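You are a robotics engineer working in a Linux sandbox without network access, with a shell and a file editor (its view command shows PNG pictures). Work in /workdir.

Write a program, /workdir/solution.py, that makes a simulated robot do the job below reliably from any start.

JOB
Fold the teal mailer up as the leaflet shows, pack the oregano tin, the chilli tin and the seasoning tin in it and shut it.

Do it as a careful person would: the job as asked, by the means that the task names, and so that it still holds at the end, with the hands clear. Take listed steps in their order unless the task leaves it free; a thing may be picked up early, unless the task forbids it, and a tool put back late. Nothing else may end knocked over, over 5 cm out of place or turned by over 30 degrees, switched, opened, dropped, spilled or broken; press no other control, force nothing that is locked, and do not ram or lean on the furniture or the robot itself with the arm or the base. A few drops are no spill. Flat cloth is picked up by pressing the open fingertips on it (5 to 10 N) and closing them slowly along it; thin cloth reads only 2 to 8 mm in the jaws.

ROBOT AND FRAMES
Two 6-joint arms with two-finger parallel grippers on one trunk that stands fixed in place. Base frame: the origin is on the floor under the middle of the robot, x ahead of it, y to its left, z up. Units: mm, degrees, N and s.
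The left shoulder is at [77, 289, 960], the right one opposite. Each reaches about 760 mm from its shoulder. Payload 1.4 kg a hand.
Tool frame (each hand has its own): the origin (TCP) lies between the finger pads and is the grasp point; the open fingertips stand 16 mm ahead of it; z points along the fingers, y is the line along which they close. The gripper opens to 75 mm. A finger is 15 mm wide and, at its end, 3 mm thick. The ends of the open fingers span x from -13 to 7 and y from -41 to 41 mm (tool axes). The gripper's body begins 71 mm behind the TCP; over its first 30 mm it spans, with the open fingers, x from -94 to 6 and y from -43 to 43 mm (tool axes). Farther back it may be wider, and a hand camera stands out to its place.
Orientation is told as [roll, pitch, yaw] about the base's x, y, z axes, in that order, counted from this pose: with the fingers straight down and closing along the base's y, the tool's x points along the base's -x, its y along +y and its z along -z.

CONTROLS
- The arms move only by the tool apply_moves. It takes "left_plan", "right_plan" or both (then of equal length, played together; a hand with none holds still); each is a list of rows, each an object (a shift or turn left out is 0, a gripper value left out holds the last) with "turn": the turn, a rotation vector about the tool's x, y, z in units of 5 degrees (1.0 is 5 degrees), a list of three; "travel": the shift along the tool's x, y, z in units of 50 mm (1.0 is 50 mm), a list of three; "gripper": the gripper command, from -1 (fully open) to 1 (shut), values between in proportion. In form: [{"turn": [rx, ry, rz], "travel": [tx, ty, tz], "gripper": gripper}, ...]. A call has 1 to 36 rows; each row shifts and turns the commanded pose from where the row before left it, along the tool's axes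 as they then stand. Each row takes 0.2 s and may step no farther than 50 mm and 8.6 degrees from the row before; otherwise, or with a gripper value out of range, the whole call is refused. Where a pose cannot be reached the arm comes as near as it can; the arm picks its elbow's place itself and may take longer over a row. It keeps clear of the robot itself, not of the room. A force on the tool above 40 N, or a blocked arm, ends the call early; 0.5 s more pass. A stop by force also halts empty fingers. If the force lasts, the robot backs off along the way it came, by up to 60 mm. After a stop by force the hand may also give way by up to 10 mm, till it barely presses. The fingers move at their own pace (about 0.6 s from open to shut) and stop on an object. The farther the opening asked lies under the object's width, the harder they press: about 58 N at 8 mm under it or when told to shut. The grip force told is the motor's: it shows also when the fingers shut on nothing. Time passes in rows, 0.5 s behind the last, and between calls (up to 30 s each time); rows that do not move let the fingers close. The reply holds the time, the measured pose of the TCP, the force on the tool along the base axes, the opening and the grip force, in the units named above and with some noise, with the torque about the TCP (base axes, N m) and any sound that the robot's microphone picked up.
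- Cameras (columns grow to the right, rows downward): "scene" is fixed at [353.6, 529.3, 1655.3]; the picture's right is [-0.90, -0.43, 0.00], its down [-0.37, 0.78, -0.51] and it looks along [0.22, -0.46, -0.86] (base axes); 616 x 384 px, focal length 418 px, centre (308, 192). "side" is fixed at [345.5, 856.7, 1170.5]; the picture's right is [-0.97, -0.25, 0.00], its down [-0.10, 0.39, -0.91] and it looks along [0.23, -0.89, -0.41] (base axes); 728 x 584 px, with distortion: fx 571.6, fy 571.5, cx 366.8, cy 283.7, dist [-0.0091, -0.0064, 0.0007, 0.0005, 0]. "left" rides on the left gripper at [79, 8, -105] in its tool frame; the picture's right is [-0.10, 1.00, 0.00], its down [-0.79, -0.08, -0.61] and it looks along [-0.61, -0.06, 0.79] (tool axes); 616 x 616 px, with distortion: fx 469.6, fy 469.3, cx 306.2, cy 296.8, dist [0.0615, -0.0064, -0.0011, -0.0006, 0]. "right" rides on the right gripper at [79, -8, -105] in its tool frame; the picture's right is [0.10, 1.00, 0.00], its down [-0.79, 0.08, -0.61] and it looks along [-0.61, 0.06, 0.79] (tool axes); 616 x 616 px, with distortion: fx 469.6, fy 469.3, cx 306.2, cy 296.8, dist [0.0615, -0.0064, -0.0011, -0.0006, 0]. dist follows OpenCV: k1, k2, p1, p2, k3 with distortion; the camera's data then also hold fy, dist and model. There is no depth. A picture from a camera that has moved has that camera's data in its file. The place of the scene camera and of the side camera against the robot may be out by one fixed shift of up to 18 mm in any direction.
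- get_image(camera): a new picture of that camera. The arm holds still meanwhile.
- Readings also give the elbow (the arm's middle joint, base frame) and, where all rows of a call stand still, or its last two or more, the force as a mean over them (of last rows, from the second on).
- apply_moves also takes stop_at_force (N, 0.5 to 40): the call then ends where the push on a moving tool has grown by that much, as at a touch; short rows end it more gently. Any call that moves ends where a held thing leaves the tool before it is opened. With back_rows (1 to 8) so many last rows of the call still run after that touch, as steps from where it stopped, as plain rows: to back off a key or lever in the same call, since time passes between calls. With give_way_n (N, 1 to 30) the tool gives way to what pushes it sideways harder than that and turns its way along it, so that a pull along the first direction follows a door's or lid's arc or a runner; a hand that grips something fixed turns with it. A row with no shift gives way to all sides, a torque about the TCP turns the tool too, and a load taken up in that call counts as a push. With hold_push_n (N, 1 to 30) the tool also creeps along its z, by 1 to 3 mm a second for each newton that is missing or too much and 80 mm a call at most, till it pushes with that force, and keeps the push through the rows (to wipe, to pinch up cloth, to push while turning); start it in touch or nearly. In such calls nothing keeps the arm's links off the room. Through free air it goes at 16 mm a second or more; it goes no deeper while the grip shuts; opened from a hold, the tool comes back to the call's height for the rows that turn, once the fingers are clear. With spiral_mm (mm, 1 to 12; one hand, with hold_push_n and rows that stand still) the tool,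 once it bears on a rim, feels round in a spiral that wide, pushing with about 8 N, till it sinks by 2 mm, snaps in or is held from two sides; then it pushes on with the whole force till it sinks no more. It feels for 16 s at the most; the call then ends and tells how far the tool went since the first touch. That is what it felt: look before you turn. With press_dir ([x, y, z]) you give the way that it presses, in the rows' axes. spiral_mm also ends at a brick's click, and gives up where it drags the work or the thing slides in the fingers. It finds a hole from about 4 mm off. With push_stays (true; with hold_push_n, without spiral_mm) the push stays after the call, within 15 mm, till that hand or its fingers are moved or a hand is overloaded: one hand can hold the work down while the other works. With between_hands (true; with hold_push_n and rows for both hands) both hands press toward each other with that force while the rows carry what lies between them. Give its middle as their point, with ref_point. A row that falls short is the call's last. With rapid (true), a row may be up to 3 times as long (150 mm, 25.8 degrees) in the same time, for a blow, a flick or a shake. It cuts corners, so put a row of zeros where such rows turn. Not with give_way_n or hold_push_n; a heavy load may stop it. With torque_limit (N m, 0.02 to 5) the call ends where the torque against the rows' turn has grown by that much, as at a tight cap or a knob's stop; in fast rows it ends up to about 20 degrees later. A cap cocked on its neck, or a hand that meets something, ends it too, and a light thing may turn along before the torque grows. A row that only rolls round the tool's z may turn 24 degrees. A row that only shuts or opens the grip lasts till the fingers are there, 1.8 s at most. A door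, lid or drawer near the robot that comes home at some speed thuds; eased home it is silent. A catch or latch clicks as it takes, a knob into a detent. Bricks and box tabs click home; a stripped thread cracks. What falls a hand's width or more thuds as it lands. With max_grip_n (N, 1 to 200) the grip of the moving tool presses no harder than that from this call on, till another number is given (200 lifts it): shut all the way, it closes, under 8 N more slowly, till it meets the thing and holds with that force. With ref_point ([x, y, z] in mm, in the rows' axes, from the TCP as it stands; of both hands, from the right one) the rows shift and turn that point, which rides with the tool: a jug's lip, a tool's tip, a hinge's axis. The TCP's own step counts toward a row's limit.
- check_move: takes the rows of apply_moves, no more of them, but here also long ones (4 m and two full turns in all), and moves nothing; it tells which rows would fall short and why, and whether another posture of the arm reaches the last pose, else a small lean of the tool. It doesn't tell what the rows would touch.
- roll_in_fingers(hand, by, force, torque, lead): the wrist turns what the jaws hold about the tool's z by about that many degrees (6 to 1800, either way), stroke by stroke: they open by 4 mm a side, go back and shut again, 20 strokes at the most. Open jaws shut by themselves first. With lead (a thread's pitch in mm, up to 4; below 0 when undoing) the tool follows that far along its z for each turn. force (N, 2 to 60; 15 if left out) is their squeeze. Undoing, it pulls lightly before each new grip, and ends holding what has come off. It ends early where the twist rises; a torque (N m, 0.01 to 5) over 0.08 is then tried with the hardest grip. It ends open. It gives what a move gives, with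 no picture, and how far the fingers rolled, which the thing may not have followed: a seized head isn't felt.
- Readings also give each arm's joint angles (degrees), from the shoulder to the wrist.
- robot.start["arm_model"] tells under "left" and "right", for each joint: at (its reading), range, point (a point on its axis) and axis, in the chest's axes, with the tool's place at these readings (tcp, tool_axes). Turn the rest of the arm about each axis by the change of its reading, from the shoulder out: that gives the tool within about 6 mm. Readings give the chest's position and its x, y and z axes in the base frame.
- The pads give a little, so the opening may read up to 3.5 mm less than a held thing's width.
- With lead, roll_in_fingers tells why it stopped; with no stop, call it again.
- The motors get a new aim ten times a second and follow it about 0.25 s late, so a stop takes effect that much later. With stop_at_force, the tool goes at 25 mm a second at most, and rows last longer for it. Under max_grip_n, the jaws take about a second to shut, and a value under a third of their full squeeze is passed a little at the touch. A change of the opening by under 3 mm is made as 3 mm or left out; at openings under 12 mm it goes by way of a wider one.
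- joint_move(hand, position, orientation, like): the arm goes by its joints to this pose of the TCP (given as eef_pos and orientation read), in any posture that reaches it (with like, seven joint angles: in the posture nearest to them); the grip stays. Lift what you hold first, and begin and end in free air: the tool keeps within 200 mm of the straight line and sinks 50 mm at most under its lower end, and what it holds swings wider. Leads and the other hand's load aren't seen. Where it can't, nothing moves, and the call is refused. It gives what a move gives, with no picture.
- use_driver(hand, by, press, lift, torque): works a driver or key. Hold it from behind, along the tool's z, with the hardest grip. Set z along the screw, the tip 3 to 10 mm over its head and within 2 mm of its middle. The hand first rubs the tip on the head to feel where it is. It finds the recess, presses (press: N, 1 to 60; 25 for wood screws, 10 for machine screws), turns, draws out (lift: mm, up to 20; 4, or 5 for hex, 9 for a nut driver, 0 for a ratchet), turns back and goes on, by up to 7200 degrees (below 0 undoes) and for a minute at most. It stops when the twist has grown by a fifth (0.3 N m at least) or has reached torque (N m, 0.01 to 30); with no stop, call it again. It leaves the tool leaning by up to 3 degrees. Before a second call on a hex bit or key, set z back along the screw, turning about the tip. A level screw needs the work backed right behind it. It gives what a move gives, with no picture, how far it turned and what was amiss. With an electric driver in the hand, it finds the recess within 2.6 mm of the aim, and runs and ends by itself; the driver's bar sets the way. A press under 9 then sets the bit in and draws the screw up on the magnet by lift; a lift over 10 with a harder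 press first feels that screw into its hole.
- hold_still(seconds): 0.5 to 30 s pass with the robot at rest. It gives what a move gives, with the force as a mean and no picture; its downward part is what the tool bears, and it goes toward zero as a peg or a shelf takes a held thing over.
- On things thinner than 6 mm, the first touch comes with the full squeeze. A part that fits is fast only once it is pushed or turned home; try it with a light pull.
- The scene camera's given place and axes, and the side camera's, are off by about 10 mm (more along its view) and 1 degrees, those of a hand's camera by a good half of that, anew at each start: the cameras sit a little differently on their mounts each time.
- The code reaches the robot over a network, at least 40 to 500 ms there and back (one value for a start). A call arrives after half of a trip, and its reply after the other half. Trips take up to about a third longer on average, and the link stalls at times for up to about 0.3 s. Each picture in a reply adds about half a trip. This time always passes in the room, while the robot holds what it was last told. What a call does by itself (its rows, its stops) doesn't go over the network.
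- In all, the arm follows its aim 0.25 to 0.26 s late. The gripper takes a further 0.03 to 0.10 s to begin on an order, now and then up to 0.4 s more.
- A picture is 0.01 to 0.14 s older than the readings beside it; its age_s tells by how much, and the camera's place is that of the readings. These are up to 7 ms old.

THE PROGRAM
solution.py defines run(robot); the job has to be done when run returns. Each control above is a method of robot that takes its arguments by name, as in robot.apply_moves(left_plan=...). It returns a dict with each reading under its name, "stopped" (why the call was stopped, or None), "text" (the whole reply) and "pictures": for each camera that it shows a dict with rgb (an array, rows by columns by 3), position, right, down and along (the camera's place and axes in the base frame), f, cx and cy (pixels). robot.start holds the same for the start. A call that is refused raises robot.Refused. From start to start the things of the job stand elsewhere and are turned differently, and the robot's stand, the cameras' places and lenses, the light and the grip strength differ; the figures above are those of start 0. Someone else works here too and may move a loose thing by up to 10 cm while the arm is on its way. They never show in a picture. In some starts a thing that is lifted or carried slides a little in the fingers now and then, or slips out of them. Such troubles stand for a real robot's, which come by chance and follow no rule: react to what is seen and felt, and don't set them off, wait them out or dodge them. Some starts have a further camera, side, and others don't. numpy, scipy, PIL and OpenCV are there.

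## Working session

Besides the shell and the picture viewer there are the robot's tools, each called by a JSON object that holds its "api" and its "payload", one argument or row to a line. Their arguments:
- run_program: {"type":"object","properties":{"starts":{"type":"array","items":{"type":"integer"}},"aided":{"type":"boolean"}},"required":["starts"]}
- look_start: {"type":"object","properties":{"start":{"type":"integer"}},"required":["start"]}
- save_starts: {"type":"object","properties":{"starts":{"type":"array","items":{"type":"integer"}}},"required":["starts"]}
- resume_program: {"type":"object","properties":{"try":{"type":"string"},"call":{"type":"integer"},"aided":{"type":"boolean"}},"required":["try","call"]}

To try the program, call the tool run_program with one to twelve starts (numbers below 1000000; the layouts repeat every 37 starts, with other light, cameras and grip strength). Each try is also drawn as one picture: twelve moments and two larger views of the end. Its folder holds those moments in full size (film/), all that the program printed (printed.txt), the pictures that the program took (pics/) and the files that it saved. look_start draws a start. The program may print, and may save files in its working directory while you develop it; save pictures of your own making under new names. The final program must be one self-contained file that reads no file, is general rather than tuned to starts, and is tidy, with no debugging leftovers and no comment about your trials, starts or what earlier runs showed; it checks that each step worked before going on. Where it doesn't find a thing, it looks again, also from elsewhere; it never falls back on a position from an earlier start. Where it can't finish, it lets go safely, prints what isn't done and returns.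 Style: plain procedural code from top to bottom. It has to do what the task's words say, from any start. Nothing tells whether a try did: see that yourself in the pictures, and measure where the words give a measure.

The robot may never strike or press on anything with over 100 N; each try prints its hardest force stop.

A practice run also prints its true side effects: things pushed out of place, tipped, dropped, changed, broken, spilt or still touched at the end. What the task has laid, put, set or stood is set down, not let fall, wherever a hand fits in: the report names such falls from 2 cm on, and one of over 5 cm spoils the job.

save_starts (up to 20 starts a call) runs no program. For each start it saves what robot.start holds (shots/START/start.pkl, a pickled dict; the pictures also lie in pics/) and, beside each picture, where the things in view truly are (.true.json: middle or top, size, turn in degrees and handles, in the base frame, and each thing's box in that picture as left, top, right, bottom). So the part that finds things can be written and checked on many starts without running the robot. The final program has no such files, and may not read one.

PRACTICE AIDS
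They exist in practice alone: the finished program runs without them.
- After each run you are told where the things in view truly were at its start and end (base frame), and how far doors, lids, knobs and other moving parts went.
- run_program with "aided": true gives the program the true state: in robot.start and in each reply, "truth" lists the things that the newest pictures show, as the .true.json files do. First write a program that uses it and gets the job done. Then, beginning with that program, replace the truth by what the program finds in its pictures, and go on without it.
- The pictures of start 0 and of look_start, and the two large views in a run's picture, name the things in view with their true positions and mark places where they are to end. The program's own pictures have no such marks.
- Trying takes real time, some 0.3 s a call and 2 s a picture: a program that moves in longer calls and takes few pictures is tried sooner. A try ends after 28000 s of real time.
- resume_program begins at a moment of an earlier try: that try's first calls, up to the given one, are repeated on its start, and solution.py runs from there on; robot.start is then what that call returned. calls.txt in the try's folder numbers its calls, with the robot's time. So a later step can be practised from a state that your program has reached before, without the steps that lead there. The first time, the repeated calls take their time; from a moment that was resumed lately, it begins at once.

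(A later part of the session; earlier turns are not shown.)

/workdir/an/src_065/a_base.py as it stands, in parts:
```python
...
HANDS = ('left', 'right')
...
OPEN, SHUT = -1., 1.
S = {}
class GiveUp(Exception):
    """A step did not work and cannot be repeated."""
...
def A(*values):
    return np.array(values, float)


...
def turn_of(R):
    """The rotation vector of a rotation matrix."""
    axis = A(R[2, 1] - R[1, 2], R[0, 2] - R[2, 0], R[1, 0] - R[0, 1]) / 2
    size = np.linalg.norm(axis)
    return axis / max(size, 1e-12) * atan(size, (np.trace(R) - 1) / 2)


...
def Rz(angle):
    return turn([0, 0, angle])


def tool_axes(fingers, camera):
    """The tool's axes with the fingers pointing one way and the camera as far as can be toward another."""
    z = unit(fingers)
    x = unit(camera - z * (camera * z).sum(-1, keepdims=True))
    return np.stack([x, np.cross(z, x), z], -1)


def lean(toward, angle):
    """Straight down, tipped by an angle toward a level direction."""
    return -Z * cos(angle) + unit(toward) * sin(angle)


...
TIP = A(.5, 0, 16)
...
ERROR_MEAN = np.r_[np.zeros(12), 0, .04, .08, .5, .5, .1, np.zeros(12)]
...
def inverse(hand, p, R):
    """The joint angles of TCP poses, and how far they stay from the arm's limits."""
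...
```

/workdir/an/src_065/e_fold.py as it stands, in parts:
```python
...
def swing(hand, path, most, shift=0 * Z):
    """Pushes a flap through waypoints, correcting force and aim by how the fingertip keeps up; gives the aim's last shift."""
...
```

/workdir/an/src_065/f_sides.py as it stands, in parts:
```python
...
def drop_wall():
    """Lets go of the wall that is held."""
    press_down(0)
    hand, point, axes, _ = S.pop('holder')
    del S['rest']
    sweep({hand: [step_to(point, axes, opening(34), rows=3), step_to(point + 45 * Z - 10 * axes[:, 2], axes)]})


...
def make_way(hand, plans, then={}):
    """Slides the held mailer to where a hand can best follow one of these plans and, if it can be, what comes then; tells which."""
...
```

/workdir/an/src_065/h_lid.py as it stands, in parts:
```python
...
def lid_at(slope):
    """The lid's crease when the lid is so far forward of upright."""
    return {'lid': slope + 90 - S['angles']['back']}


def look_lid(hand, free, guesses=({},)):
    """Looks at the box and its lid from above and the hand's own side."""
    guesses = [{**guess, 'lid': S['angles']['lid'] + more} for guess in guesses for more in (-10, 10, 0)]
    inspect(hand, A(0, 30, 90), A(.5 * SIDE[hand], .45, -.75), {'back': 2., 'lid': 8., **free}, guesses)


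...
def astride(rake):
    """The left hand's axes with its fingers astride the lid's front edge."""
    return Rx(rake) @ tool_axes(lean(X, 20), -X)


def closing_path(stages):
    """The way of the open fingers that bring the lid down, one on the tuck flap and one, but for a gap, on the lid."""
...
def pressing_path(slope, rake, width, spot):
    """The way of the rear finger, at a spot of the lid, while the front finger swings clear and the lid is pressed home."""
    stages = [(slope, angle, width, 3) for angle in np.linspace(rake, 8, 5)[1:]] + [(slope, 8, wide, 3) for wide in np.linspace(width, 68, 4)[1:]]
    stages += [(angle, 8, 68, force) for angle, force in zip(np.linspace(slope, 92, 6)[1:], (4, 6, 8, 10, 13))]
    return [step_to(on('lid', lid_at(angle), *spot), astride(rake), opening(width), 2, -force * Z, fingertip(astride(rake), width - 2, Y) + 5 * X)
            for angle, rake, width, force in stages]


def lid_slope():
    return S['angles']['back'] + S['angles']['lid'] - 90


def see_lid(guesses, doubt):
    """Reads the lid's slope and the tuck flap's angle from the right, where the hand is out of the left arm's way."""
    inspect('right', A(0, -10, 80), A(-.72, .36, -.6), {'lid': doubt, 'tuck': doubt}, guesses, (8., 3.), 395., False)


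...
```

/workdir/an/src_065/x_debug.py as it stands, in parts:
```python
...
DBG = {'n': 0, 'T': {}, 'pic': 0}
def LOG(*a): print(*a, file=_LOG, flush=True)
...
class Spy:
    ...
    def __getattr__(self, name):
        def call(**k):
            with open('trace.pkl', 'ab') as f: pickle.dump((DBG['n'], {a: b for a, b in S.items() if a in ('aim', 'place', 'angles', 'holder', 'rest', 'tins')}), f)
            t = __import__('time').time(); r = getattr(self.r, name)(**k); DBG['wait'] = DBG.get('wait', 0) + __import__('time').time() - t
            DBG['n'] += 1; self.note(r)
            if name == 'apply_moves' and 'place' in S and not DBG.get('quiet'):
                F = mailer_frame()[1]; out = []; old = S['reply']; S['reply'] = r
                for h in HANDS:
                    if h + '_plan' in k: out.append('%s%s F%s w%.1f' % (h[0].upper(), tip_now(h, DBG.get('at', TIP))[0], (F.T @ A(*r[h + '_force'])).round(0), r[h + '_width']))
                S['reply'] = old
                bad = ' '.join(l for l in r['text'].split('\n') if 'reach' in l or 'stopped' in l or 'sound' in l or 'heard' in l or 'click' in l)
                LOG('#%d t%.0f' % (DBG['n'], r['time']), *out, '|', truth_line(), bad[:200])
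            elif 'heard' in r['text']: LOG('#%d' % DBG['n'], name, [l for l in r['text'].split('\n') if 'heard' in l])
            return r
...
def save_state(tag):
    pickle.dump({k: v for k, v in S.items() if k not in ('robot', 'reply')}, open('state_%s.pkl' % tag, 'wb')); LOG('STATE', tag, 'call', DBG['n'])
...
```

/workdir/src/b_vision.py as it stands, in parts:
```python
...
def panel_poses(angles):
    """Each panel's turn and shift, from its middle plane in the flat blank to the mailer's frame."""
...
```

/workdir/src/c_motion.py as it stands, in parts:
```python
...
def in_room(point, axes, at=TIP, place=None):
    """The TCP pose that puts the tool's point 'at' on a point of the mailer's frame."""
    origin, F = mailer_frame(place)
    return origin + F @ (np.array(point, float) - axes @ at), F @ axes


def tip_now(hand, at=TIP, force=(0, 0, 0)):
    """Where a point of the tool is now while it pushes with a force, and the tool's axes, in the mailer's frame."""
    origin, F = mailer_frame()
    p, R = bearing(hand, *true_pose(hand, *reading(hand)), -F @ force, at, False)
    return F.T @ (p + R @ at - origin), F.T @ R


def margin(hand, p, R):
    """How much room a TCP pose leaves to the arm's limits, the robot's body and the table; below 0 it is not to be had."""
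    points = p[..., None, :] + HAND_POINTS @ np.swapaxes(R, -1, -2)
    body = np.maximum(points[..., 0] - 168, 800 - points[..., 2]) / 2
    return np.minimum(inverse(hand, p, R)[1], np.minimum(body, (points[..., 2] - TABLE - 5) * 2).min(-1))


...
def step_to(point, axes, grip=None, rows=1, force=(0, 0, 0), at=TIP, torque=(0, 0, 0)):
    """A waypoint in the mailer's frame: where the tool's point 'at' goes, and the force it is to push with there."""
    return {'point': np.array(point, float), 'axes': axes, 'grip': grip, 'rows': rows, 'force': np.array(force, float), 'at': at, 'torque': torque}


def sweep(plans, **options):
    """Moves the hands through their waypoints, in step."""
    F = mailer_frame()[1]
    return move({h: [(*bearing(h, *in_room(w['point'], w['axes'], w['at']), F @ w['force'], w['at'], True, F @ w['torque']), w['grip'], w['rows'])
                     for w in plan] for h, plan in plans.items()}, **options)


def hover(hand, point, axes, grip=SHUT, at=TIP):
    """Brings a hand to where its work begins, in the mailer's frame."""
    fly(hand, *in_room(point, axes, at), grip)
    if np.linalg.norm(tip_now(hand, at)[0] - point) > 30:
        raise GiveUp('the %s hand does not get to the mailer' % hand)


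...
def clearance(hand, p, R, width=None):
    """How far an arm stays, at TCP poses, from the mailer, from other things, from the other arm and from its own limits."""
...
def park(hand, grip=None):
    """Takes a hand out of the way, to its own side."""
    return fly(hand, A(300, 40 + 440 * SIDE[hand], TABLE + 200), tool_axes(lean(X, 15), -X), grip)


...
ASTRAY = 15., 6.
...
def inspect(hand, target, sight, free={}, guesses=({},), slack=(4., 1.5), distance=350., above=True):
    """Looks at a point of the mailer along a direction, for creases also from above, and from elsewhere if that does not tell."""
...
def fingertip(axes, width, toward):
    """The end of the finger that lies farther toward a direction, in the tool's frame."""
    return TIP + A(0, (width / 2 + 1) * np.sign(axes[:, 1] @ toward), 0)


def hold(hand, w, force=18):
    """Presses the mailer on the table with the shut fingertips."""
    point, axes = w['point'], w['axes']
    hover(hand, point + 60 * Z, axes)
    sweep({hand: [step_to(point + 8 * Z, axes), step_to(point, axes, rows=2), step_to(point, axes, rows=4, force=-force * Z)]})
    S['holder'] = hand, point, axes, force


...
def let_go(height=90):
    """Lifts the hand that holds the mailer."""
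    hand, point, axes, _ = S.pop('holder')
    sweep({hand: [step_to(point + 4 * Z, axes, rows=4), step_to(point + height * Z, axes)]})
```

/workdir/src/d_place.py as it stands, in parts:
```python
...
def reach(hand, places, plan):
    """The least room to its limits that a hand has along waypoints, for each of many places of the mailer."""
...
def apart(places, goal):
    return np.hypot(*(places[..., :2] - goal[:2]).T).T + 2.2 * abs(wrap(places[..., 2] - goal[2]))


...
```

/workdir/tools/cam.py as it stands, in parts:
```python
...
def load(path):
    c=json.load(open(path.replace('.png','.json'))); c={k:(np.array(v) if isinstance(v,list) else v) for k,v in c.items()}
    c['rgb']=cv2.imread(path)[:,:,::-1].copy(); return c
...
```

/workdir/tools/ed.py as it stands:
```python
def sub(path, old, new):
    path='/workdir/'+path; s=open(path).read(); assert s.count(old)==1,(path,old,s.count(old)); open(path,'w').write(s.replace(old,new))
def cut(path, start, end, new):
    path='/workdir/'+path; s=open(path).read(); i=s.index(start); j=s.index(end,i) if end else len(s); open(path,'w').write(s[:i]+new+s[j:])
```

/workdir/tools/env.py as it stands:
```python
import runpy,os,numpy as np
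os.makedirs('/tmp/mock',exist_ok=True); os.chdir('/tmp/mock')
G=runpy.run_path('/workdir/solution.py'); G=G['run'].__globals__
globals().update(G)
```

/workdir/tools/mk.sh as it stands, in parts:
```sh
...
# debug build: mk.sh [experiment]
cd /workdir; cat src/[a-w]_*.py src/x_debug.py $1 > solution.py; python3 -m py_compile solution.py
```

```bash
cd /workdir; python3 - <<'EOF'
exec(open('/workdir/tools/ed.py').read())
cut('src/h_lid.py', 'def see_lid(', None, '''def see_lid(stages, above):
    """Reads the lid's slope and the tuck flap's angle from the right, where the hand is out of the left arm's way."""
    inspect('right', A(0, -10, 80), A(-.72, .36, -.6), {'lid': 8., 'tuck': 7.}, [{**lid_at(slope), 'tuck': tuck} for slope, tuck in stages], ASTRAY, 395., above)
    park('right')


def fork_lid(top):
    """Bends the tuck flap in and takes it and the lid, at a slope, between the fingers; gives the aim's last shift.

    With the lid steep the table takes the push; with the lid half down the right hand has to back the box.
    """
    slope, tuck = lid_slope(), S['angles']['tuck']
    backing = [step_to(point, tool_axes(lean(-X, 50), -Y), SHUT, 3, at=TIP + 5 * X) for point in ((135, 90, 80), (55, 80, 48), (55, 60, 48))]
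    path = closing_path([(slope + (top - slope) * share, tuck + (112 - tuck) * bent, gap) for share, bent, gap in
                         ((0, .02, 30), (.25, .08, 30), (.5, .16, 30), (.75, .27, 28), (.9, .42, 24), (1, .58, 20), (1, .74, 15), (1, .88, 10), (1, 1, 7), (1, 1, 7))])
    hover('left', path[0]['point'] + 25 * Z, path[0]['axes'], path[0]['grip'], path[0]['at'])
    if top > 24:
        hover('right', backing[0]['point'], backing[0]['axes'])
        sweep({'right': backing})
    shift = swing('left', closing_path([(top + 4, 115, 0)]), 3.5, swing('left', path, 10))
    if top > 24:
        sweep({'right': backing[::-1]})
    S['angles'].update(**lid_at(top), tuck=115)
    return shift


def tuck_in():
    """Brings the lid down till the tuck flap is inside the box; gives the way on from there, or the way to let go if it is not."""
    top, place = max(lid_slope() + 2, 20), S['place']
    shift, path = fork_lid(top), closing_path(np.linspace((top + 4, 115, 0), (70, 118, 0), 8))
    see_lid([(top + more, tuck) for more in (-8, 8, 0) for tuck in (62, 115)], False)
    if S['angles']['tuck'] < 77 or apart(S['place'], place) > 30:
        return [{**path[0], 'grip': OPEN}]
    S['place'], w = place, path[-1]
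    swing('left', path[1:] + [w], 3.5, shift)
    if tip_now('left', w['at'])[0][2] > w['point'][2] + 14:
        return [{**w, 'grip': OPEN}]
    S['angles'].update(**lid_at(69), tuck=112)
    width, (turned, shift) = 37.5 * (1 - w['grip']), panel_poses(S['angles'])['lid']
    spot = (tip_now('left', fingertip(w['axes'], width - 2, Y) + 5 * X, w['force'])[0] - shift) @ turned
    return pressing_path(69, turn_of(w['axes'] @ astride(0).T)[0], width, (*spot[:2], -.5))


def shut_lid():
    """Brings the lid down with its wings and tuck flap inside the walls, and presses it home."""
    start = closing_path([(lid_slope(), S['angles']['tuck'], 30)])[0]
    way_down = closing_path([(15, 70, 28), (20, 112, 7), (50, 117, 0), (70, 118, 0)]) + pressing_path(69, 39, 40, (15, 200))
    if 'holder' in S:
        make_way('left', [[{**start, 'point': start['point'] + 25 * Z}] + way_down])
        drop_wall()
    park('right')
    for _ in range(3):
        look_lid('left', {'tuck': 5., 'wing L': 3., 'wing R': 3.})
        if lid_slope() < 66:
            path = tuck_in()
            save_state('n'); path = SPOIL(path)
        else:
            path = pressing_path(lid_slope(), 8, 68, (15, 200, -.5))[6:]
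            hover('left', path[0]['point'] + 25 * Z, path[0]['axes'], path[0]['grip'], path[0]['at'])
        for w in path:
            sweep({'left': [w]})
        if len(path) > 1:
            call('hold_still', seconds=12)
        sweep({'left': [{**path[-1], 'force': np.zeros(3), 'point': path[-1]['point'] + height * Z, 'rows': 5} for height in (6, 100)]})
        park('left')
        see_lid(((15, 60), (30, 65), (45, 68), (72, 100), (82, 94), (90, 90)), True)
        if lid_slope() > 82:
            return
    raise GiveUp('the lid does not shut')
''')
sub('src/x_debug.py', "w%.1f' % (h[0].upper(), tip_now(h, DBG.get('at', TIP))[0], (F.T @ A(*r[h + '_force'])).round(0), r[h + '_width']))", "w%.1f g%.0f' % (h[0].upper(), tip_now(h, DBG.get('at', TIP))[0], (F.T @ A(*r[h + '_force'])).round(0), r[h + '_width'], r[h + '_grasp_force']))")
open('/workdir/src/x_debug.py', 'a').write('''def SPOIL(path):
    if DBG.get('spoil') and int(abs(S['robot'].start['left_eef_pos'][0])) % 5 < DBG.pop('spoil') and len(path) > 1:
        LOG('SPOILT'); return [{**closing_path([(70, 118, 0)])[0], 'grip': OPEN}]
    return path
''')
EOF
cat tools/final.sh tools/mk.sh; cat src/g_tins.py; sed -n 1,83p src/e_fold.py; sed -n 116,200p src/e_fold.py
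```

```text
#!/bin/bash
# tidy build
cd /workdir; cat src/[a-w]_*.py | grep -v -E '^\s*(LOG|SEEN|DRAW|save_state|STEP_DONE|SHOW_TRUTH|done = RESUME)\(' > ${1:-solution.py}; python3 -m py_compile ${1:-solution.py}; grep -n "DBG\|truth\|__import__\|LOG" ${1:-solution.py}
#!/bin/bash
# debug build: mk.sh [experiment]
cd /workdir; cat src/[a-w]_*.py src/x_debug.py $1 > solution.py; python3 -m py_compile solution.py


# ---------------------------------------------------------------- the tins

BERTHS = dict(zip(TINS, (A(-46, 16), A(46, 16), A(0, -14))))
PAD = A(-2, 0, 7)
SLANT = 31


def spot_tin(view, name, near, reach):
    """Notes where a view shows a tin; tells whether it does."""
    spot, score = match_tin(view, name, A(*near), reach)
    LOG('#%d tin' % DBG['n'], name, spot, '%.2f' % score, 'true', DBG['T'].get(name, {}).get('centre'))
    if score > .24:
        S['tins'][name] = spot
    return score > .24


def search_tin(name):
    """Looks for a tin where it was last seen, in the box and then all over the right half of the table."""
    for sight in (A(.1, 0, -1), A(.6, .2, -1)):
        for spot in [S['tins'].get(name, A(430, -220)), A(600, -180), A(450, -40), S['place'][:2], A(360, -280), A(560, -330)]:
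            survey('right', A(*spot, TABLE), sight, 380., None)
            if spot_tin(snap('right'), name, spot, 240):
                return
    raise GiveUp('the %s is not to be found' % name)


def tin_grasp(name):
    """The best way to take a tin by its sides: the point for the pads, the tool's axes, its slant and the room that it has."""
    spot = S['tins'][name]
    point = A(*spot, TABLE + 13 + 4 * (room_at(spot) < 5))
    around, slant = (a.reshape(-1, 1) for a in np.meshgrid(np.arange(0, 360, 6), (10, 17, 24, SLANT, 35, 39, 42)))
    camera = X * cos(around) + Y * sin(around)
    R = tool_axes(-Z * cos(slant) - camera * sin(slant), camera)
    p = point - R @ PAD
    score = np.minimum(np.minimum(inverse('right', p, R)[1], margin('right', p + 45 * (Z - R[..., 2]), R)), 12)
    score = np.minimum(score, clearance('right', p + 30 * Z, R, 62) + 5)
    for other in set(S['tins']) - {name}:
        for side in (-33, 33):
            score = np.minimum(score, np.linalg.norm(spot + side * R[:, :2, 1] - S['tins'][other], axis=1) - 20)
    best = np.argmax(score - .12 * abs(slant[:, 0] - SLANT) + .5 * camera @ unit(shoulder('right') - point))
    LOG('grasp', name, point, around[best], slant[best], '%.1f' % score[best])
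    return point, R[best], slant[best, 0], score[best]


def settle(hand, p, R):
    """Goes to a pose, and makes up for what the joints' friction leaves over; gives the pose that was aimed at."""
    aim = p
    for _ in range(3):
        move({hand: [(aim, R, None, 2)]}, step=15.)
        miss = p - true_pose(hand, *reading(hand))[0]
        if np.linalg.norm(miss) < 2:
            break
        aim = aim + np.clip(.8 * miss, -6, 6)
    return aim


def draw_tin(name):
    """Draws a tin toward the right shoulder with the fingertips on its top, the hand stretched out on its side."""
    top = A(*S['tins'][name], TABLE + 22)
    out = unit((top - shoulder('right')) * (1, 1, 0))
    R = max((tool_axes(lean(out, 54), side * np.cross(Z, out)) for side in (1, -1)), key=lambda R: clearance('right', top + 10 * Z - R @ TIP, R))
    pose = lambda drawn, height, press: bearing('right', top - drawn * out + height * Z - R @ TIP, R, -press * (Z + .5 * out * (drawn > 0)))
    fly('right', *pose(0, 45, 0), SHUT)
    move({'right': [(*pose(*stage), SHUT, 5) for stage in ((0, 4, 0), (0, 0, 5), (32, 0, 5), (32, 6, 0), (32, 60, 0))]})
    search_tin(name)


def take_tin(name):
    """Takes a tin once two looks on the way agree on its place; gives the hand's slant, or None if it holds nothing."""
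    point, R, slant, room = tin_grasp(name)
    if room < 2 and np.linalg.norm(point - shoulder('right')) > 650:
        return draw_tin(name)
    for back in (45, 20):
        (fly if back > 20 else lambda hand, *pose: move({hand: [pose]}))('right', point - R @ PAD + back * (Z - R[:, 2]), R, opening(64))
        if not spot_tin(snap('right'), name, point[:2], 150):
            search_tin(name)
            return None
        if np.linalg.norm(S['tins'][name] - point[:2]) > 12:
            return None
        point[:2] = S['tins'][name]
    aim = settle('right', point - R @ PAD + 20 * Z, R)
    S['taken'] = aim - 20 * Z, R
    move({'right': [(*S['taken'], None, 3)]})
    move({'right': [(*S['taken'], SHUT, 7)]}, max_grip_n=30)
    move({'right': [(aim + 25 * Z, R, None if holds_tin() else opening(64), 4)]})
    return slant if holds_tin() else None


def holds_tin():
    return 38 < S['reply']['right_width'] < 51 and S['reply']['right_grasp_force'] > 5


def packing_step(name, height, slant=SLANT):
    """The held tin over its berth, with the hand leaning away from the lid."""
    return step_to((*BERTHS[name], height), tool_axes(lean(Y, slant), -Y), at=PAD)


def look_in(name):
    """Looks down into the box at a tin's berth; gives the view."""
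    return inspect('right', A(*BERTHS[name], 20), A(-.15, .3, -.95), {'lid': 5.}, slack=(8., 3.), above=False)


def put_tin(name, slant):
    """Sets the held tin down on the floor of the box; it is let go only when it has got there."""
    for _ in range(4):
        own = np.clip(slant, SLANT - 4, SLANT + 3)
        tilt, w = abs(slant - own), packing_step(name, 105, own)
        hover('right', w['point'], w['axes'], None, PAD)
        if not holds_tin():
            return
        p, R = in_room((*BERTHS[name], 7 + 23.5 * sin(tilt) + 9 * cos(tilt)), w['axes'], PAD)
        aim = settle('right', p + 24 * Z, R) - 24 * Z
        above = lambda: true_pose('right', *reading('right'))[0][2] - p[2]
        if above() < 34:
            move({'right': [(*bearing('right', aim, R, -2 * Z), None, 5)]})
        LOG('   above %.1f' % above())
        if above() < 9:
            move({'right': [(aim, R, opening(57), 5)]})
        sweep({'right': [w]})
        if not holds_tin():
            return
        look_in(name)
    raise GiveUp('the %s does not go into the box' % name)


def packed(name, slack):
    """Whether a tin lies near enough to its berth."""
    return np.linalg.norm(S['tins'][name] - placed(S['place'], BERTHS[name][None])[0]) < slack


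def pack():
    """Packs the three tins, one after the other."""
    park('left')
    if 'holder' in S:
        make_way('right', [[packing_step(name, height) for name in TINS for height in (16, 105)]], {'left': gripping_path('left', 'side')})
        drop_wall()
    look_lid('right', {})
    for name in TINS:
        if name not in S['tins']:
            search_tin(name)
        for attempt in range(9):
            if packed(name, 8 + attempt):
                break
            slant = take_tin(name)
            if slant is not None:
                put_tin(name, slant)
                if not spot_tin(look_in(name), name, S['place'][:2], 150):
                    search_tin(name)
        else:
            raise GiveUp('the %s cannot be packed' % name)
    move({'right': [(*true_pose('right', *S['aim']['right']), None)]}, max_grip_n=200)


# ---------------------------------------------------------------- folding

def on(name, angles, x, y, off=0.):
    """Where a point of a panel is, 'off' above its outer face, when the creases have these angles."""
    R, t = panel_poses({**S['angles'], **angles})[name]
    return R @ A(x, y, off - CARD / 2) + t


def inward(name, angles):
    """The direction in which a panel's inner face looks."""
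    return panel_poses({**S['angles'], **angles})[name][0][:, 2]


def bending(goal, count):
    """Even steps from the creases' present angles to those of a goal."""
    return [{crease: S['angles'].get(crease, 0.) * (1 - share) + angle * share for crease, angle in goal.items()}
            for share in np.linspace(0, 1, count + 1)]


def sprung(goal):
    """Guesses of where creases have come to rest that were to be bent to a goal."""
    return [{}] + [{crease: keep * (angle - 12 * np.sign(angle)) for crease, angle in goal.items()} for keep in (.2, .4, .55, .7)]


def chain(back, lid, tuck):
    return {'back': back, 'lid': lid, 'tuck': tuck}


def prising_path(goal, force):
    """The way of an open finger that lifts the tuck flap by its edge: from under it or, where it lies flat, by friction."""
    edge = on('tuck', {}, -35, 292)
    depth = 0 if edge[2] < 4 else min(edge[2] - 1, 16)
    start, down, force = (edge, -1.5 * Z * (edge[2] < 12), 2.5) if depth else (edge * (1, 1, 0), -5 * Z, force)

    def step(point, rows, push=(0, 0, 0), tilt=0.):
        axes = Rx(-45 if depth else -min(10 + tilt, 50)) @ tool_axes(lean(X, 28), -X)
        return step_to(point - depth * (Y + Z), axes, opening(32), rows, push, fingertip(axes, 32, Y) + 5 * X)

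    path = [step(start + (0, depth + 11, z), rows, push) for z, rows, push in ((45, 1, 0 * Z), (8, 1, 0 * Z), (0, 4, down))] + [step(start, 8, down - force * Y)]
    stages = bending(goal, 8)
    for angles in stages + ([sprung(goal)[3]] if depth else stages[6:1:-2]):
        point, tilt = on('tuck', angles, -35, 292) + start - edge, sum(angles.values())
        path.append(step(point, 2, Rx(tilt) @ (0, -force, tilt / 30), tilt))
    return path + [step(point, 4, tilt=tilt), step(point + (2 * depth + 25) * Y, 3, tilt=tilt)]


def prise():
    """Lifts the lid with its tuck flap off the table, until it stays so high that a hand can go under it."""
    goal = chain(19, 18, 5)
    for attempt in range(8):
        w = prising_path(goal, 0)[0]
        hover('left', w['point'], w['axes'], w['grip'], w['at'])
        look('left', chain(6., 6., 4.), sprung(goal) + [chain(0, 0, 0)], (6., 2.))
        gap = on('tuck', {}, -35, 292)[2]
        LOG('prise', attempt, 'gap %.1f' % gap, truth_line())
        if gap > 30:
            return
        goal = chain(19, 18, 5) if gap < 4 else chain(30 + attempt, 27 + attempt, 4)
        braced('left', prising_path(goal, 8 + attempt % 3))
    raise GiveUp('the lid does not lift off the table')


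def lever_lid(x=-40, slew=35):
    """Goes under the raised tuck flap and swings the lid up on a taut path, which bends the back wall more than the lid."""
    axes = lambda angle: Rz(slew) @ tool_axes(lean(-Y, angle), -X)
    edge, goal = on('tuck', {}, x, 292), chain(80, 36, 3)
    ahead = Rz(slew) @ -Y
    depth = min(edge[2] - 9, 42)
    tip = edge + depth * (ahead - Z) - 3 * Z
    behind = tip - (depth + 25) * ahead
    hover('left', behind + 50 * Z, axes(42))
    plan = [step_to(behind, axes(50)), step_to(tip, axes(50), rows=3)]
    for share, angles in zip(np.linspace(0, 1, 8), bending(goal, 7)):
        normal, along = inward('tuck', angles), unit(on('tuck', angles, x, 292) - on('tuck', angles, x, 240))
        slope = atan(along[2], along[1])
        point = on('tuck', angles, tip[0], 292 - 1.3 * depth, -3) if slope > 50 else on('tuck', angles, x, 292) + tip - edge
        plan.append(step_to(point, axes(np.interp(slope, (30, 80), (50, 35))), rows=3, force=(1 + share) * (normal + .6 * along)))
    back = [step_to(w['point'] - 8 * unit(w['force']), w['axes'], rows=2) for w in plan[:3:-1]]
    return plan + back, goal


def tip_back(hand):
    """Tips the mailer onto its back edge by pressing on the standing lid, until the other hand sees its front in the air."""
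    axes, start = TIPPING, dict(S['angles'])
    point = lambda swung: on('tuck', {**start, 'floor': swung}, -35, 268, 5)
    hover(hand, point(-10) + 50 * Z, axes)
    sweep({hand: [step_to(point(-10), axes)]})
    swung, more = 0, 21
    for _ in range(3):
        sweep({hand: [step_to(point(angle), axes, rows=2) for angle in np.arange(swung, swung + more + 1, 3)]})
        swung += more
        if S['angles'].get('floor', 0) > 3:
            break
        guesses = [{'floor': tilt, 'back': start['back'] - swung + tilt} for tilt in np.arange(0, swung, 4.)]
        look(OTHER[hand], {'floor': 3., 'back': 5., 'lid': 3.}, guesses)
        more = 6
        if S['angles'].get('floor', 0) > 7:
            break
    return [step_to(point(angle), axes, rows=2) for angle in np.arange(swung, -11, -5)] + [step_to(point(-10) + 50 * Z, axes)]


TIPPING = tool_axes(lean(A(1, .2, 0), 25), -X)
HOLD_RIGHT, HOLD_LEFT = step_to((-30, -22, 2), tool_axes(lean(A(.45, .9, 0), 37), -X)), step_to((-35, 10, 2), tool_axes(lean(-Y, 8), -X))
BEHIND = step_to((-70, 205, 16), Rz(25) @ tool_axes(lean(-Y, 55), -X))
BEFORE = [step_to((-30, y, z), tool_axes(lean(Y, 50), -X), rows=rows) for y, z, rows in ((-165, 30, 1), (-150, 5, 1), (-108, 5, 3))]


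def wall_plans():
    """The farthest waypoints of both hands in raising the back and the front wall."""
    left = prising_path(chain(30, 27, 4), 0)[::4]
    left += [step_to(point, Rz(35) @ tool_axes(lean(-Y, rake), -X)) for point, rake in (((-52, 325, 3), 50), ((-25, 230, 110), 45), ((-25, 10, 190), 35))]
    left += [step_to((-35, y, z), TIPPING) for y, z in ((100, 250), (205, 150))]
    return {'left': left + [HOLD_LEFT, BEHIND] + wall_path('back', -45, (35, 90, 150)),
            'right': [HOLD_RIGHT] + BEFORE + wall_path('front', -30, (20, 90, 150))}


def raise_back_wall():
    """Lifts the lid off the table, then goes behind the back wall and folds it up."""
    free = chain(6., 8., 4.)
    park('left')
    hold('right', HOLD_RIGHT)
    for attempt in range(6):
        if S['angles'].get('back', 0) > 74:
            return let_go(30)
        if S['angles'].get('back', 0) < 24:
            prise()
            plan, goal = lever_lid()
            braced('left', plan)
            S['angles'].update(sprung(goal)[3])
            inspect('left', A(0, 130, 60), A(.6, -.1, -.8), free, sprung(goal) + [dict.fromkeys(goal, 3)])
            continue
        hover('left', BEHIND['point'], BEHIND['axes'])
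        start = dict(S['angles'])
        overfold('left', 'back', -45, start['back'], 152.5 + attempt)
        S['angles'].update({'back': 82, 'lid': -10, 'back ear L': -10, 'back ear R': -10})
        inspect('left', A(0, 70, 80), A(.6, .25, -.75), {**free, 'back ear L': 5., 'back ear R': 5.},
                [{'back': back, 'lid': lid} for back in (65, 82) for lid in (-25, -5, 15)] + [start, {'back': 90, 'lid': -20, 'back ear L': -35, 'back ear R': -35}])
    raise GiveUp('the back wall does not stand')


def raise_front_wall():
    """Tips the mailer back, puts a finger under the front wall and folds it up."""
    for attempt in range(5):
        start = S['angles'].get('front', 0)
        if start > 70:
            return
        hover('right', BEFORE[0]['point'], BEFORE[0]['axes'])
        if start < 25:
            way_back = tip_back('left')
            sweep({'right': BEFORE[1:]})
            sweep({'left': way_back})
            S['angles']['floor'] = 0
        hold('left', HOLD_LEFT)
        overfold('right', 'front', -30, max(start, 20), 153.5 + attempt)
        let_go()
        park('right')
        S['angles'].update({'front': 82, 'front ear L': -6, 'front ear R': -6})
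        inspect('left', A(0, 0, 40), A(.35, .1, -.9), {'front': 6., 'back': 4., 'lid': 4., 'front ear L': 5., 'front ear R': 5.},
                [{'front': angle} for angle in (0, 25, 50, 70, 85)] + [{'front': 90, 'front ear L': -32, 'front ear R': -32}], (8., 3.))
    raise GiveUp('the front wall does not stand')
```

```bash
cd /workdir; echo "DBG['spoil'] = 2" > exp/spoil.py; tools/mk.sh exp/spoil.py; grep shut_lid /tmp/plan_all.txt | awk '{print $4,$5,$6,$7,$8}' | sort | uniq -c | sort -rn | head -30; cat > /tmp/t2.py <<'EOF'
exec(open('/workdir/tools/env.py').read())
import pickle, glob
S.update(pickle.load(open('/workdir/runs/065_start25/state_tuck.pkl', 'rb')))
places = np.array([[410, 75, -67], [410, 90, -60], [440, 60, -67], [455, 105, -60], [470, 100, -74], [395, 60, -81], [500, 120, -60]], float)
backing = [step_to(point, tool_axes(lean(-X, 50), -Y), SHUT, 3, at=TIP + 5 * X) for point in ((135, 90, 80), (55, 80, 48), (55, 60, 48))]
print(reach('right', places, backing))
for n in (31,32,33,34,35,36,1,7,10,23,13,15,20):
    st = pickle.load(open('/workdir/shots/%d/start.pkl' % n, 'rb')); print(n, int(abs(st['left_eef_pos'][0])) % 5 < 2, end='; ')
EOF
python3 /tmp/t2.py; cat tools/plan.py | head -60; FAST=1 OMP_NUM_THREADS=1 timeout 500 python3 tools/plan.py 31 | tail -5
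```

```text
     27 [410. 75. -67.] 10.1 way
      6 [395. 75. -67.] 14.0 way
      2 [410. 120. -67.] 14.0 way
      1 [425. 105. -60.] 12.2 way
      1 [410. 90. -67.] 12.5 way
[ -43.6  -64.   -57.4  -87.7  -55.1    5.5 -111.4]
31 False; 32 False; 33 False; 34 True; 35 False; 36 True; 1 False; 7 False; 10 False; 23 True; 13 False; 15 True; 20 True; """usage: plan.py START... -- fast kinematic run of the stages after the layout, printing where make_way goes"""
import sys,pickle,collections,inspect as _i,io
from multiprocessing import Pool
exec(open('/workdir/tools/env.py').read().replace('globals().update(G)',''))
globals().update({k:v for k,v in G.items() if not k.startswith('__')})
from scipy.spatial.transform import Rotation as Rot
rooms=pickle.load(open('/workdir/an/rooms.pkl','rb')); L=pickle.load(open('/workdir/an/layouts.pkl','rb'))
def body(p,R):
    P=p+HAND_POINTS@R.T; return np.maximum(P[:,0]-168,800-P[:,2]).min()/2
def one(s):
    out=[]; st=pickle.load(open(f'/workdir/shots/{s}/start.pkl','rb')); T=L[s]; cur=['']
    class Robot:
        class Refused(Exception): pass
        def __init__(self): self.start=st; self.pose={h:reading(h,st) for h in HANDS}; self.w={h:75. for h in HANDS}; self.n=0; self.tins={n:np.array(T[n]['centre'][:2]) for n in TINS}; self.held=None
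        def reply(self):
            r={'stopped':None,'text':'','time':0,'pictures':{}}
            for h,(p,R) in self.pose.items():
                r[h+'_eef_pos']=p.tolist(); r[h+'_orientation']=Rot.from_matrix(R@np.diag([-1.,1,-1])).as_euler('xyz',degrees=True).tolist(); r[h+'_force']=[0,0,0]; r[h+'_width']=self.w[h]; r[h+'_grasp_force']=30*bool(self.held)
            return r
        def apply_moves(self,left_plan=None,right_plan=None,**k):
            self.n+=1; fs=[]; f=sys._getframe()
            while f: fs.append(f.f_code.co_name); f=f.f_back
            for h,plan in (('left',left_plan),('right',right_plan)):
                if not plan: continue
                p,R=self.pose[h]; worst=(99,)
                for i,row in enumerate(plan):
                    t=np.array(row['travel'])*50; v=np.array(row['turn'])*5; assert np.linalg.norm(t)<=50 and np.linalg.norm(v)<=8.6
                    p=p+R@t; R=R@turn(v); q,m=inverse(h,p,R); worst=min(worst,(round(float(min(m,body(p,R)))),'body' if body(p,R)<m else q.round().tolist()),key=lambda a:a[0])
                    if 'gripper' in row:
                        self.w[h]=(1-row['gripper'])*37.5
                        if self.w[h]<1 and 'grip_wall' in fs: self.w[h]=9 if S['angles'].get('outer '+h[0].upper(),0)>80 else 2.5
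                if worst[0]<0: out.append('   !! %s %s %s'%(h,worst,'<'.join(n for n in fs[1:6] if n not in('move','sweep'))))
                self.pose[h]=(p,R)
            p,R=true_pose('right',*self.pose['right']); pad=p+R@PAD
            for n,c in self.tins.items():
                if self.held==n or (np.linalg.norm(pad[:2]-c)<8 and pad[2]<770 and 'pack' in fs):
                    self.held=n if self.w['right']<50 else None
                    if self.held: self.w['right']=45; self.tins[n]=pad[:2]
            return dict(self.reply(),text='click'*('roll_side' in fs))
        def hold_still(self,seconds): return self.reply()
    r=Robot(); begin(r); S['error']={h:ERROR_MEAN*0 for h in HANDS}; cnt=collections.Counter()
    def look(hand,free={},guesses=({},),slack=0):
        fs=[]; f=sys._getframe()
        while f: fs.append(f.f_code.co_name); f=f.f_back
        A_=S['angles']
        for n in free: A_.setdefault(n,0.)
        if 'prise' in fs: cnt['p']+=1; A_.update({'lid':5*cnt['p']-5.})
        elif 'tip_back' in fs: A_['floor']=10
        elif 'make_way' in fs: pass
        elif 'watch_lid' in fs: A_.update(guesses[-1])
        elif 'shut_lid' in fs and 'tuck_in' not in fs and 'look_lid' not in fs: A_.update(guesses[-1])
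        elif 'build_side' in fs:
            if any(n.startswith('outer') for n in guesses[-1]): A_.update(guesses[0] if len(guesses)==4 else guesses[-1])
            if 'back' in guesses[-1]: A_['back']=86
        return True
    def spot_tin(view,name,near,reach): S['tins'][name]=r.tins[name].copy(); return True
    def log(*a):
        if a[0] in('make_way','grasp') or (a[0]=='   fly' and float(a[4][5:])>2): out.append(' '.join(map(str,a)))
    nop=lambda *a,**k:None
    G.update(believe=look,snap=nop,spot_tin=spot_tin,LOG=log,show=nop,save_state=nop,truth_line=lambda:'',follow_holder=lambda:S.update(rest=reading(S['holder'][0])),given=lambda p:np.zeros(3),
= tuck
make_way left 1 [410.  75. -67.] 14.0 way 14.0 [0. 0.] crease_flap
= shut
make_way left 0 [410.  75. -67.] 10.1 way 14.0 [0. 0.] shut_lid
calls 178
```

```bash
cd /workdir; cat > /tmp/t2.py <<'EOF'
exec(open('/workdir/tools/env.py').read())
import pickle, glob, itertools
from scipy.spatial.transform import Rotation as Rot
S.update(pickle.load(open('/workdir/runs/065_start25/state_tuck.pkl', 'rb')))
S['error'] = {h: ERROR_MEAN * 0 for h in HANDS}
places = np.array([[410, 75, -67], [410, 90, -60], [395, 75, -67], [390, 80, -67], [425, 105, -60], [410, 120, -67]], float)
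S['angles'].update(**lid_at(33), tuck=80)
res = []
for slew, slant, roll in itertools.product((-30, -15, 0, 15, 30), (10, 20, 30, 40, 50, 60), range(0, 360, 30)):
    axes = Rz(slew) @ tool_axes(lean(-X, slant), -Y) @ Rz(roll)
    for x in (60, 80):
        at = TIP
        c = []
        for place in places[[0, 4]]:
            S['place'] = place
            w = closing_path([(33, 80, 24)])[0]; p, R = in_room(w['point'], w['axes'], w['at'])
            S['reply'] = {'left_eef_pos': p, 'left_orientation': Rot.from_matrix(R @ np.diag([-1., 1, -1])).as_euler('xyz', degrees=True), 'left_width': 60, 'right_width': 0}
            p, R = in_room((x, 72, 45), axes, at)
            m = margin('right', p, R)
            c.append(min(m, clearance('right', p, R)) if m > 0 else m)
        res.append((min(c), slew, slant, roll, x, c))
for r in sorted(res, key=lambda r: -r[0])[:25]: print(np.round(r[:5], 1), np.round(r[5], 1))
S['place'] = places[0]; p, R = in_room((55, 60, 48), tool_axes(lean(-X, 50), -Y)); print(inverse('right', p, R))
EOF
OMP_NUM_THREADS=1 python3 /tmp/t2.py
```

```text
[  1.4 -30.   60.  330.   60. ] [1.4 1.4]
[  1. -30.  60. 300.  60.] [1. 1.]
[  0.7 -30.   60.    0.   60. ] [0.7 0.7]
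[ -0.2 -30.   50.    0.   80. ] [-0.2 -0.2]
[ -0.5 -30.   50.  330.   60. ] [-0.5 -0.5]
[ -0.5 -30.   60.  300.   80. ] [-0.5 -0.5]
[ -0.6 -30.   50.  270.   80. ] [-0.6 -0.6]
[ -0.7 -30.   50.   30.   80. ] [-0.7 -0.7]
[ -0.9 -30.   50.  300.   80. ] [-0.9 -0.9]
[ -1.4 -30.   60.    0.   80. ] [-1.4 -1.4]
[ -1.5 -30.   60.  330.   80. ] [-1.5 -1.5]
[ -1.5 -30.   50.  330.   80. ] [-1.5 -1.5]
[ -1.5 -30.   50.   60.   80. ] [-1.5 -1.5]
[ -1.8 -30.   50.    0.   60. ] [-1.8 -1.8]
[ -1.9 -30.   50.   60.   60. ] [-1.9 -1.9]
[ -2.1 -30.   40.  300.   80. ] [-0.6 -2.1]
[ -2.6 -15.   50.   90.   80. ] [ 2.3 -2.6]
[ -3.4 -30.   40.   30.   80. ] [-3.4 -3.4]
[ -4.4 -15.   50.  270.   80. ] [ 2.2 -4.4]
[ -4.5 -30.   40.  300.   60. ] [-4.5 -1.6]
[ -4.6 -30.   50.  240.   80. ] [-4.6 -4.6]
[ -4.8 -30.   50.  300.   60. ] [-4.8 -4.8]
[ -5. -15.  50. 240.  80.] [-5. -5.]
[ -5.1 -15.   50.  270.   60. ] [-5.1 -2.9]
[ -5.3 -30.   40.    0.   80. ] [-1.9 -5.3]
(array([24.4, 88. , 13.8, 76.6, 40. ,  2.1]), np.float64(-17.669974707582412))
```

```bash
cd /workdir; python3 - <<'EOF'
s = open('/tmp/t2.py').read()
s = s.replace("(-30, -15, 0, 15, 30), (10, 20, 30, 40, 50, 60)", "(-60, -45, -30, -15, 0), (30, 40, 50, 60)").replace("for x in (60, 80):", "for x in (0, 60):").replace("(x, 72, 45), axes", "(97, -35, 82 + x * .7), axes")
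s = s.replace("for r in sorted(res, key=lambda r: -r[0])[:25]", "res = [(min(a[0], b[0]), *a[1:5], a[5] + b[5]) for a, b in zip(res[::2], res[1::2])]\nfor r in sorted(res, key=lambda r: -r[0] - .1 * sum(r[5]))[:25]")
open('/tmp/t3.py', 'w').write(s)
EOF
OMP_NUM_THREADS=1 python3 /tmp/t3.py
```

```text
[ 13. -30.  60. 240.   0.] [15.8 15.8 13.  13. ]
[ 13. -60.  50. 330.   0.] [15.9 15.9 13.  13. ]
[ 13. -45.  60. 300.   0.] [15.8 15.8 13.  13. ]
[ 13. -60.  40.  30.   0.] [15.8 15.8 13.  13. ]
[ 13. -45.  60. 270.   0.] [15.9 15.9 13.  13. ]
[ 13. -60.  40.   0.   0.] [16. 16. 13. 13.]
[ 13. -60.  50.   0.   0.] [15.8 15.8 13.  13. ]
[ 13. -30.  60. 270.   0.] [15.9 15.9 13.  13. ]
[ 13. -45.  40.  30.   0.] [15.8 15.8 13.  13. ]
[ 13. -60.  60. 300.   0.] [15.8 15.8 13.  13. ]
[ 13. -60.  60. 330.   0.] [15.7 15.7 13.  13. ]
[ 13. -45.  60. 330.   0.] [15.7 15.7 13.  13. ]
[ 13. -45.  50.   0.   0.] [15.8 15.8 13.  13. ]
[ 12.9 -45.   60.  240.    0. ] [15.8 15.8 12.9 12.9]
[ 12.9 -45.   50.  330.    0. ] [15.9 15.9 12.9 12.9]
[ 13. -60.  50.  30.   0.] [15.5 15.5 13.  13. ]
[ 13. -45.  50.  30.   0.] [15.6 15.6 13.  13. ]
[ 12.9 -60.   60.  270.    0. ] [15.8 15.8 12.9 12.9]
[ 13. -60.  60.   0.   0.] [15.5 15.5 13.  13. ]
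[ 12.9 -30.   40.   60.    0. ] [15.7 15.7 12.9 12.9]
[ 12.9 -30.   60.  300.    0. ] [15.8 15.8 12.9 12.9]
[ 12.9 -45.   60.    0.    0. ] [15.5 15.5 12.9 12.9]
[ 12.9 -45.   50.  210.    0. ] [15.8 15.8 12.9 12.9]
[ 12.9 -45.   40.    0.    0. ] [15.9 15.9 12.9 12.9]
[ 12.9 -45.   60.  210.    0. ] [15.6 15.6 12.9 12.9]
(array([24.4, 88. , 13.8, 76.6, 40. ,  2.1]), np.float64(-17.669974707582412))
```

```bash
cd /workdir; python3 - <<'EOF'
exec(open('/workdir/tools/ed.py').read())
sub('src/h_lid.py', "    backing = [step_to(point, tool_axes(lean(-X, 50), -Y), SHUT, 3, at=TIP + 5 * X) for point in ((135, 90, 80), (55, 80, 48), (55, 60, 48))]\n", "")
sub('src/h_lid.py', '''    hover('left', path[0]['point'] + 25 * Z, path[0]['axes'], path[0]['grip'], path[0]['at'])
    if top > 24:
        hover('right', backing[0]['point'], backing[0]['axes'])
        sweep({'right': backing})
''', '''    if top > 24:
        hold('right', step_to((92, -35, 64), tool_axes(lean(Y - X, 50), -X - Y)), 8)
    hover('left', path[0]['point'] + 25 * Z, path[0]['axes'], path[0]['grip'], path[0]['at'])
''')
sub('src/h_lid.py', "        sweep({'right': backing[::-1]})\n", "        let_go(40)\n")
sub('src/h_lid.py', "the right hand has to back the box.", "the right hand has to press on a side wall meanwhile.")
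sub('tools/plan.py', "elif 'watch_lid' in fs", "elif 'see_lid' in fs")
EOF
tools/mk.sh exp/spoil.py; FAST=1 OMP_NUM_THREADS=1 timeout 500 python3 tools/plan.py 32 | tail -4
```

```text
make_way left 1 [410.  75. -67.] 14.0 way 14.0 [0. 0.] crease_flap
= shut
make_way left 0 [410.  75. -67.] 10.1 way 14.0 [0. 0.] shut_lid
calls 178
```

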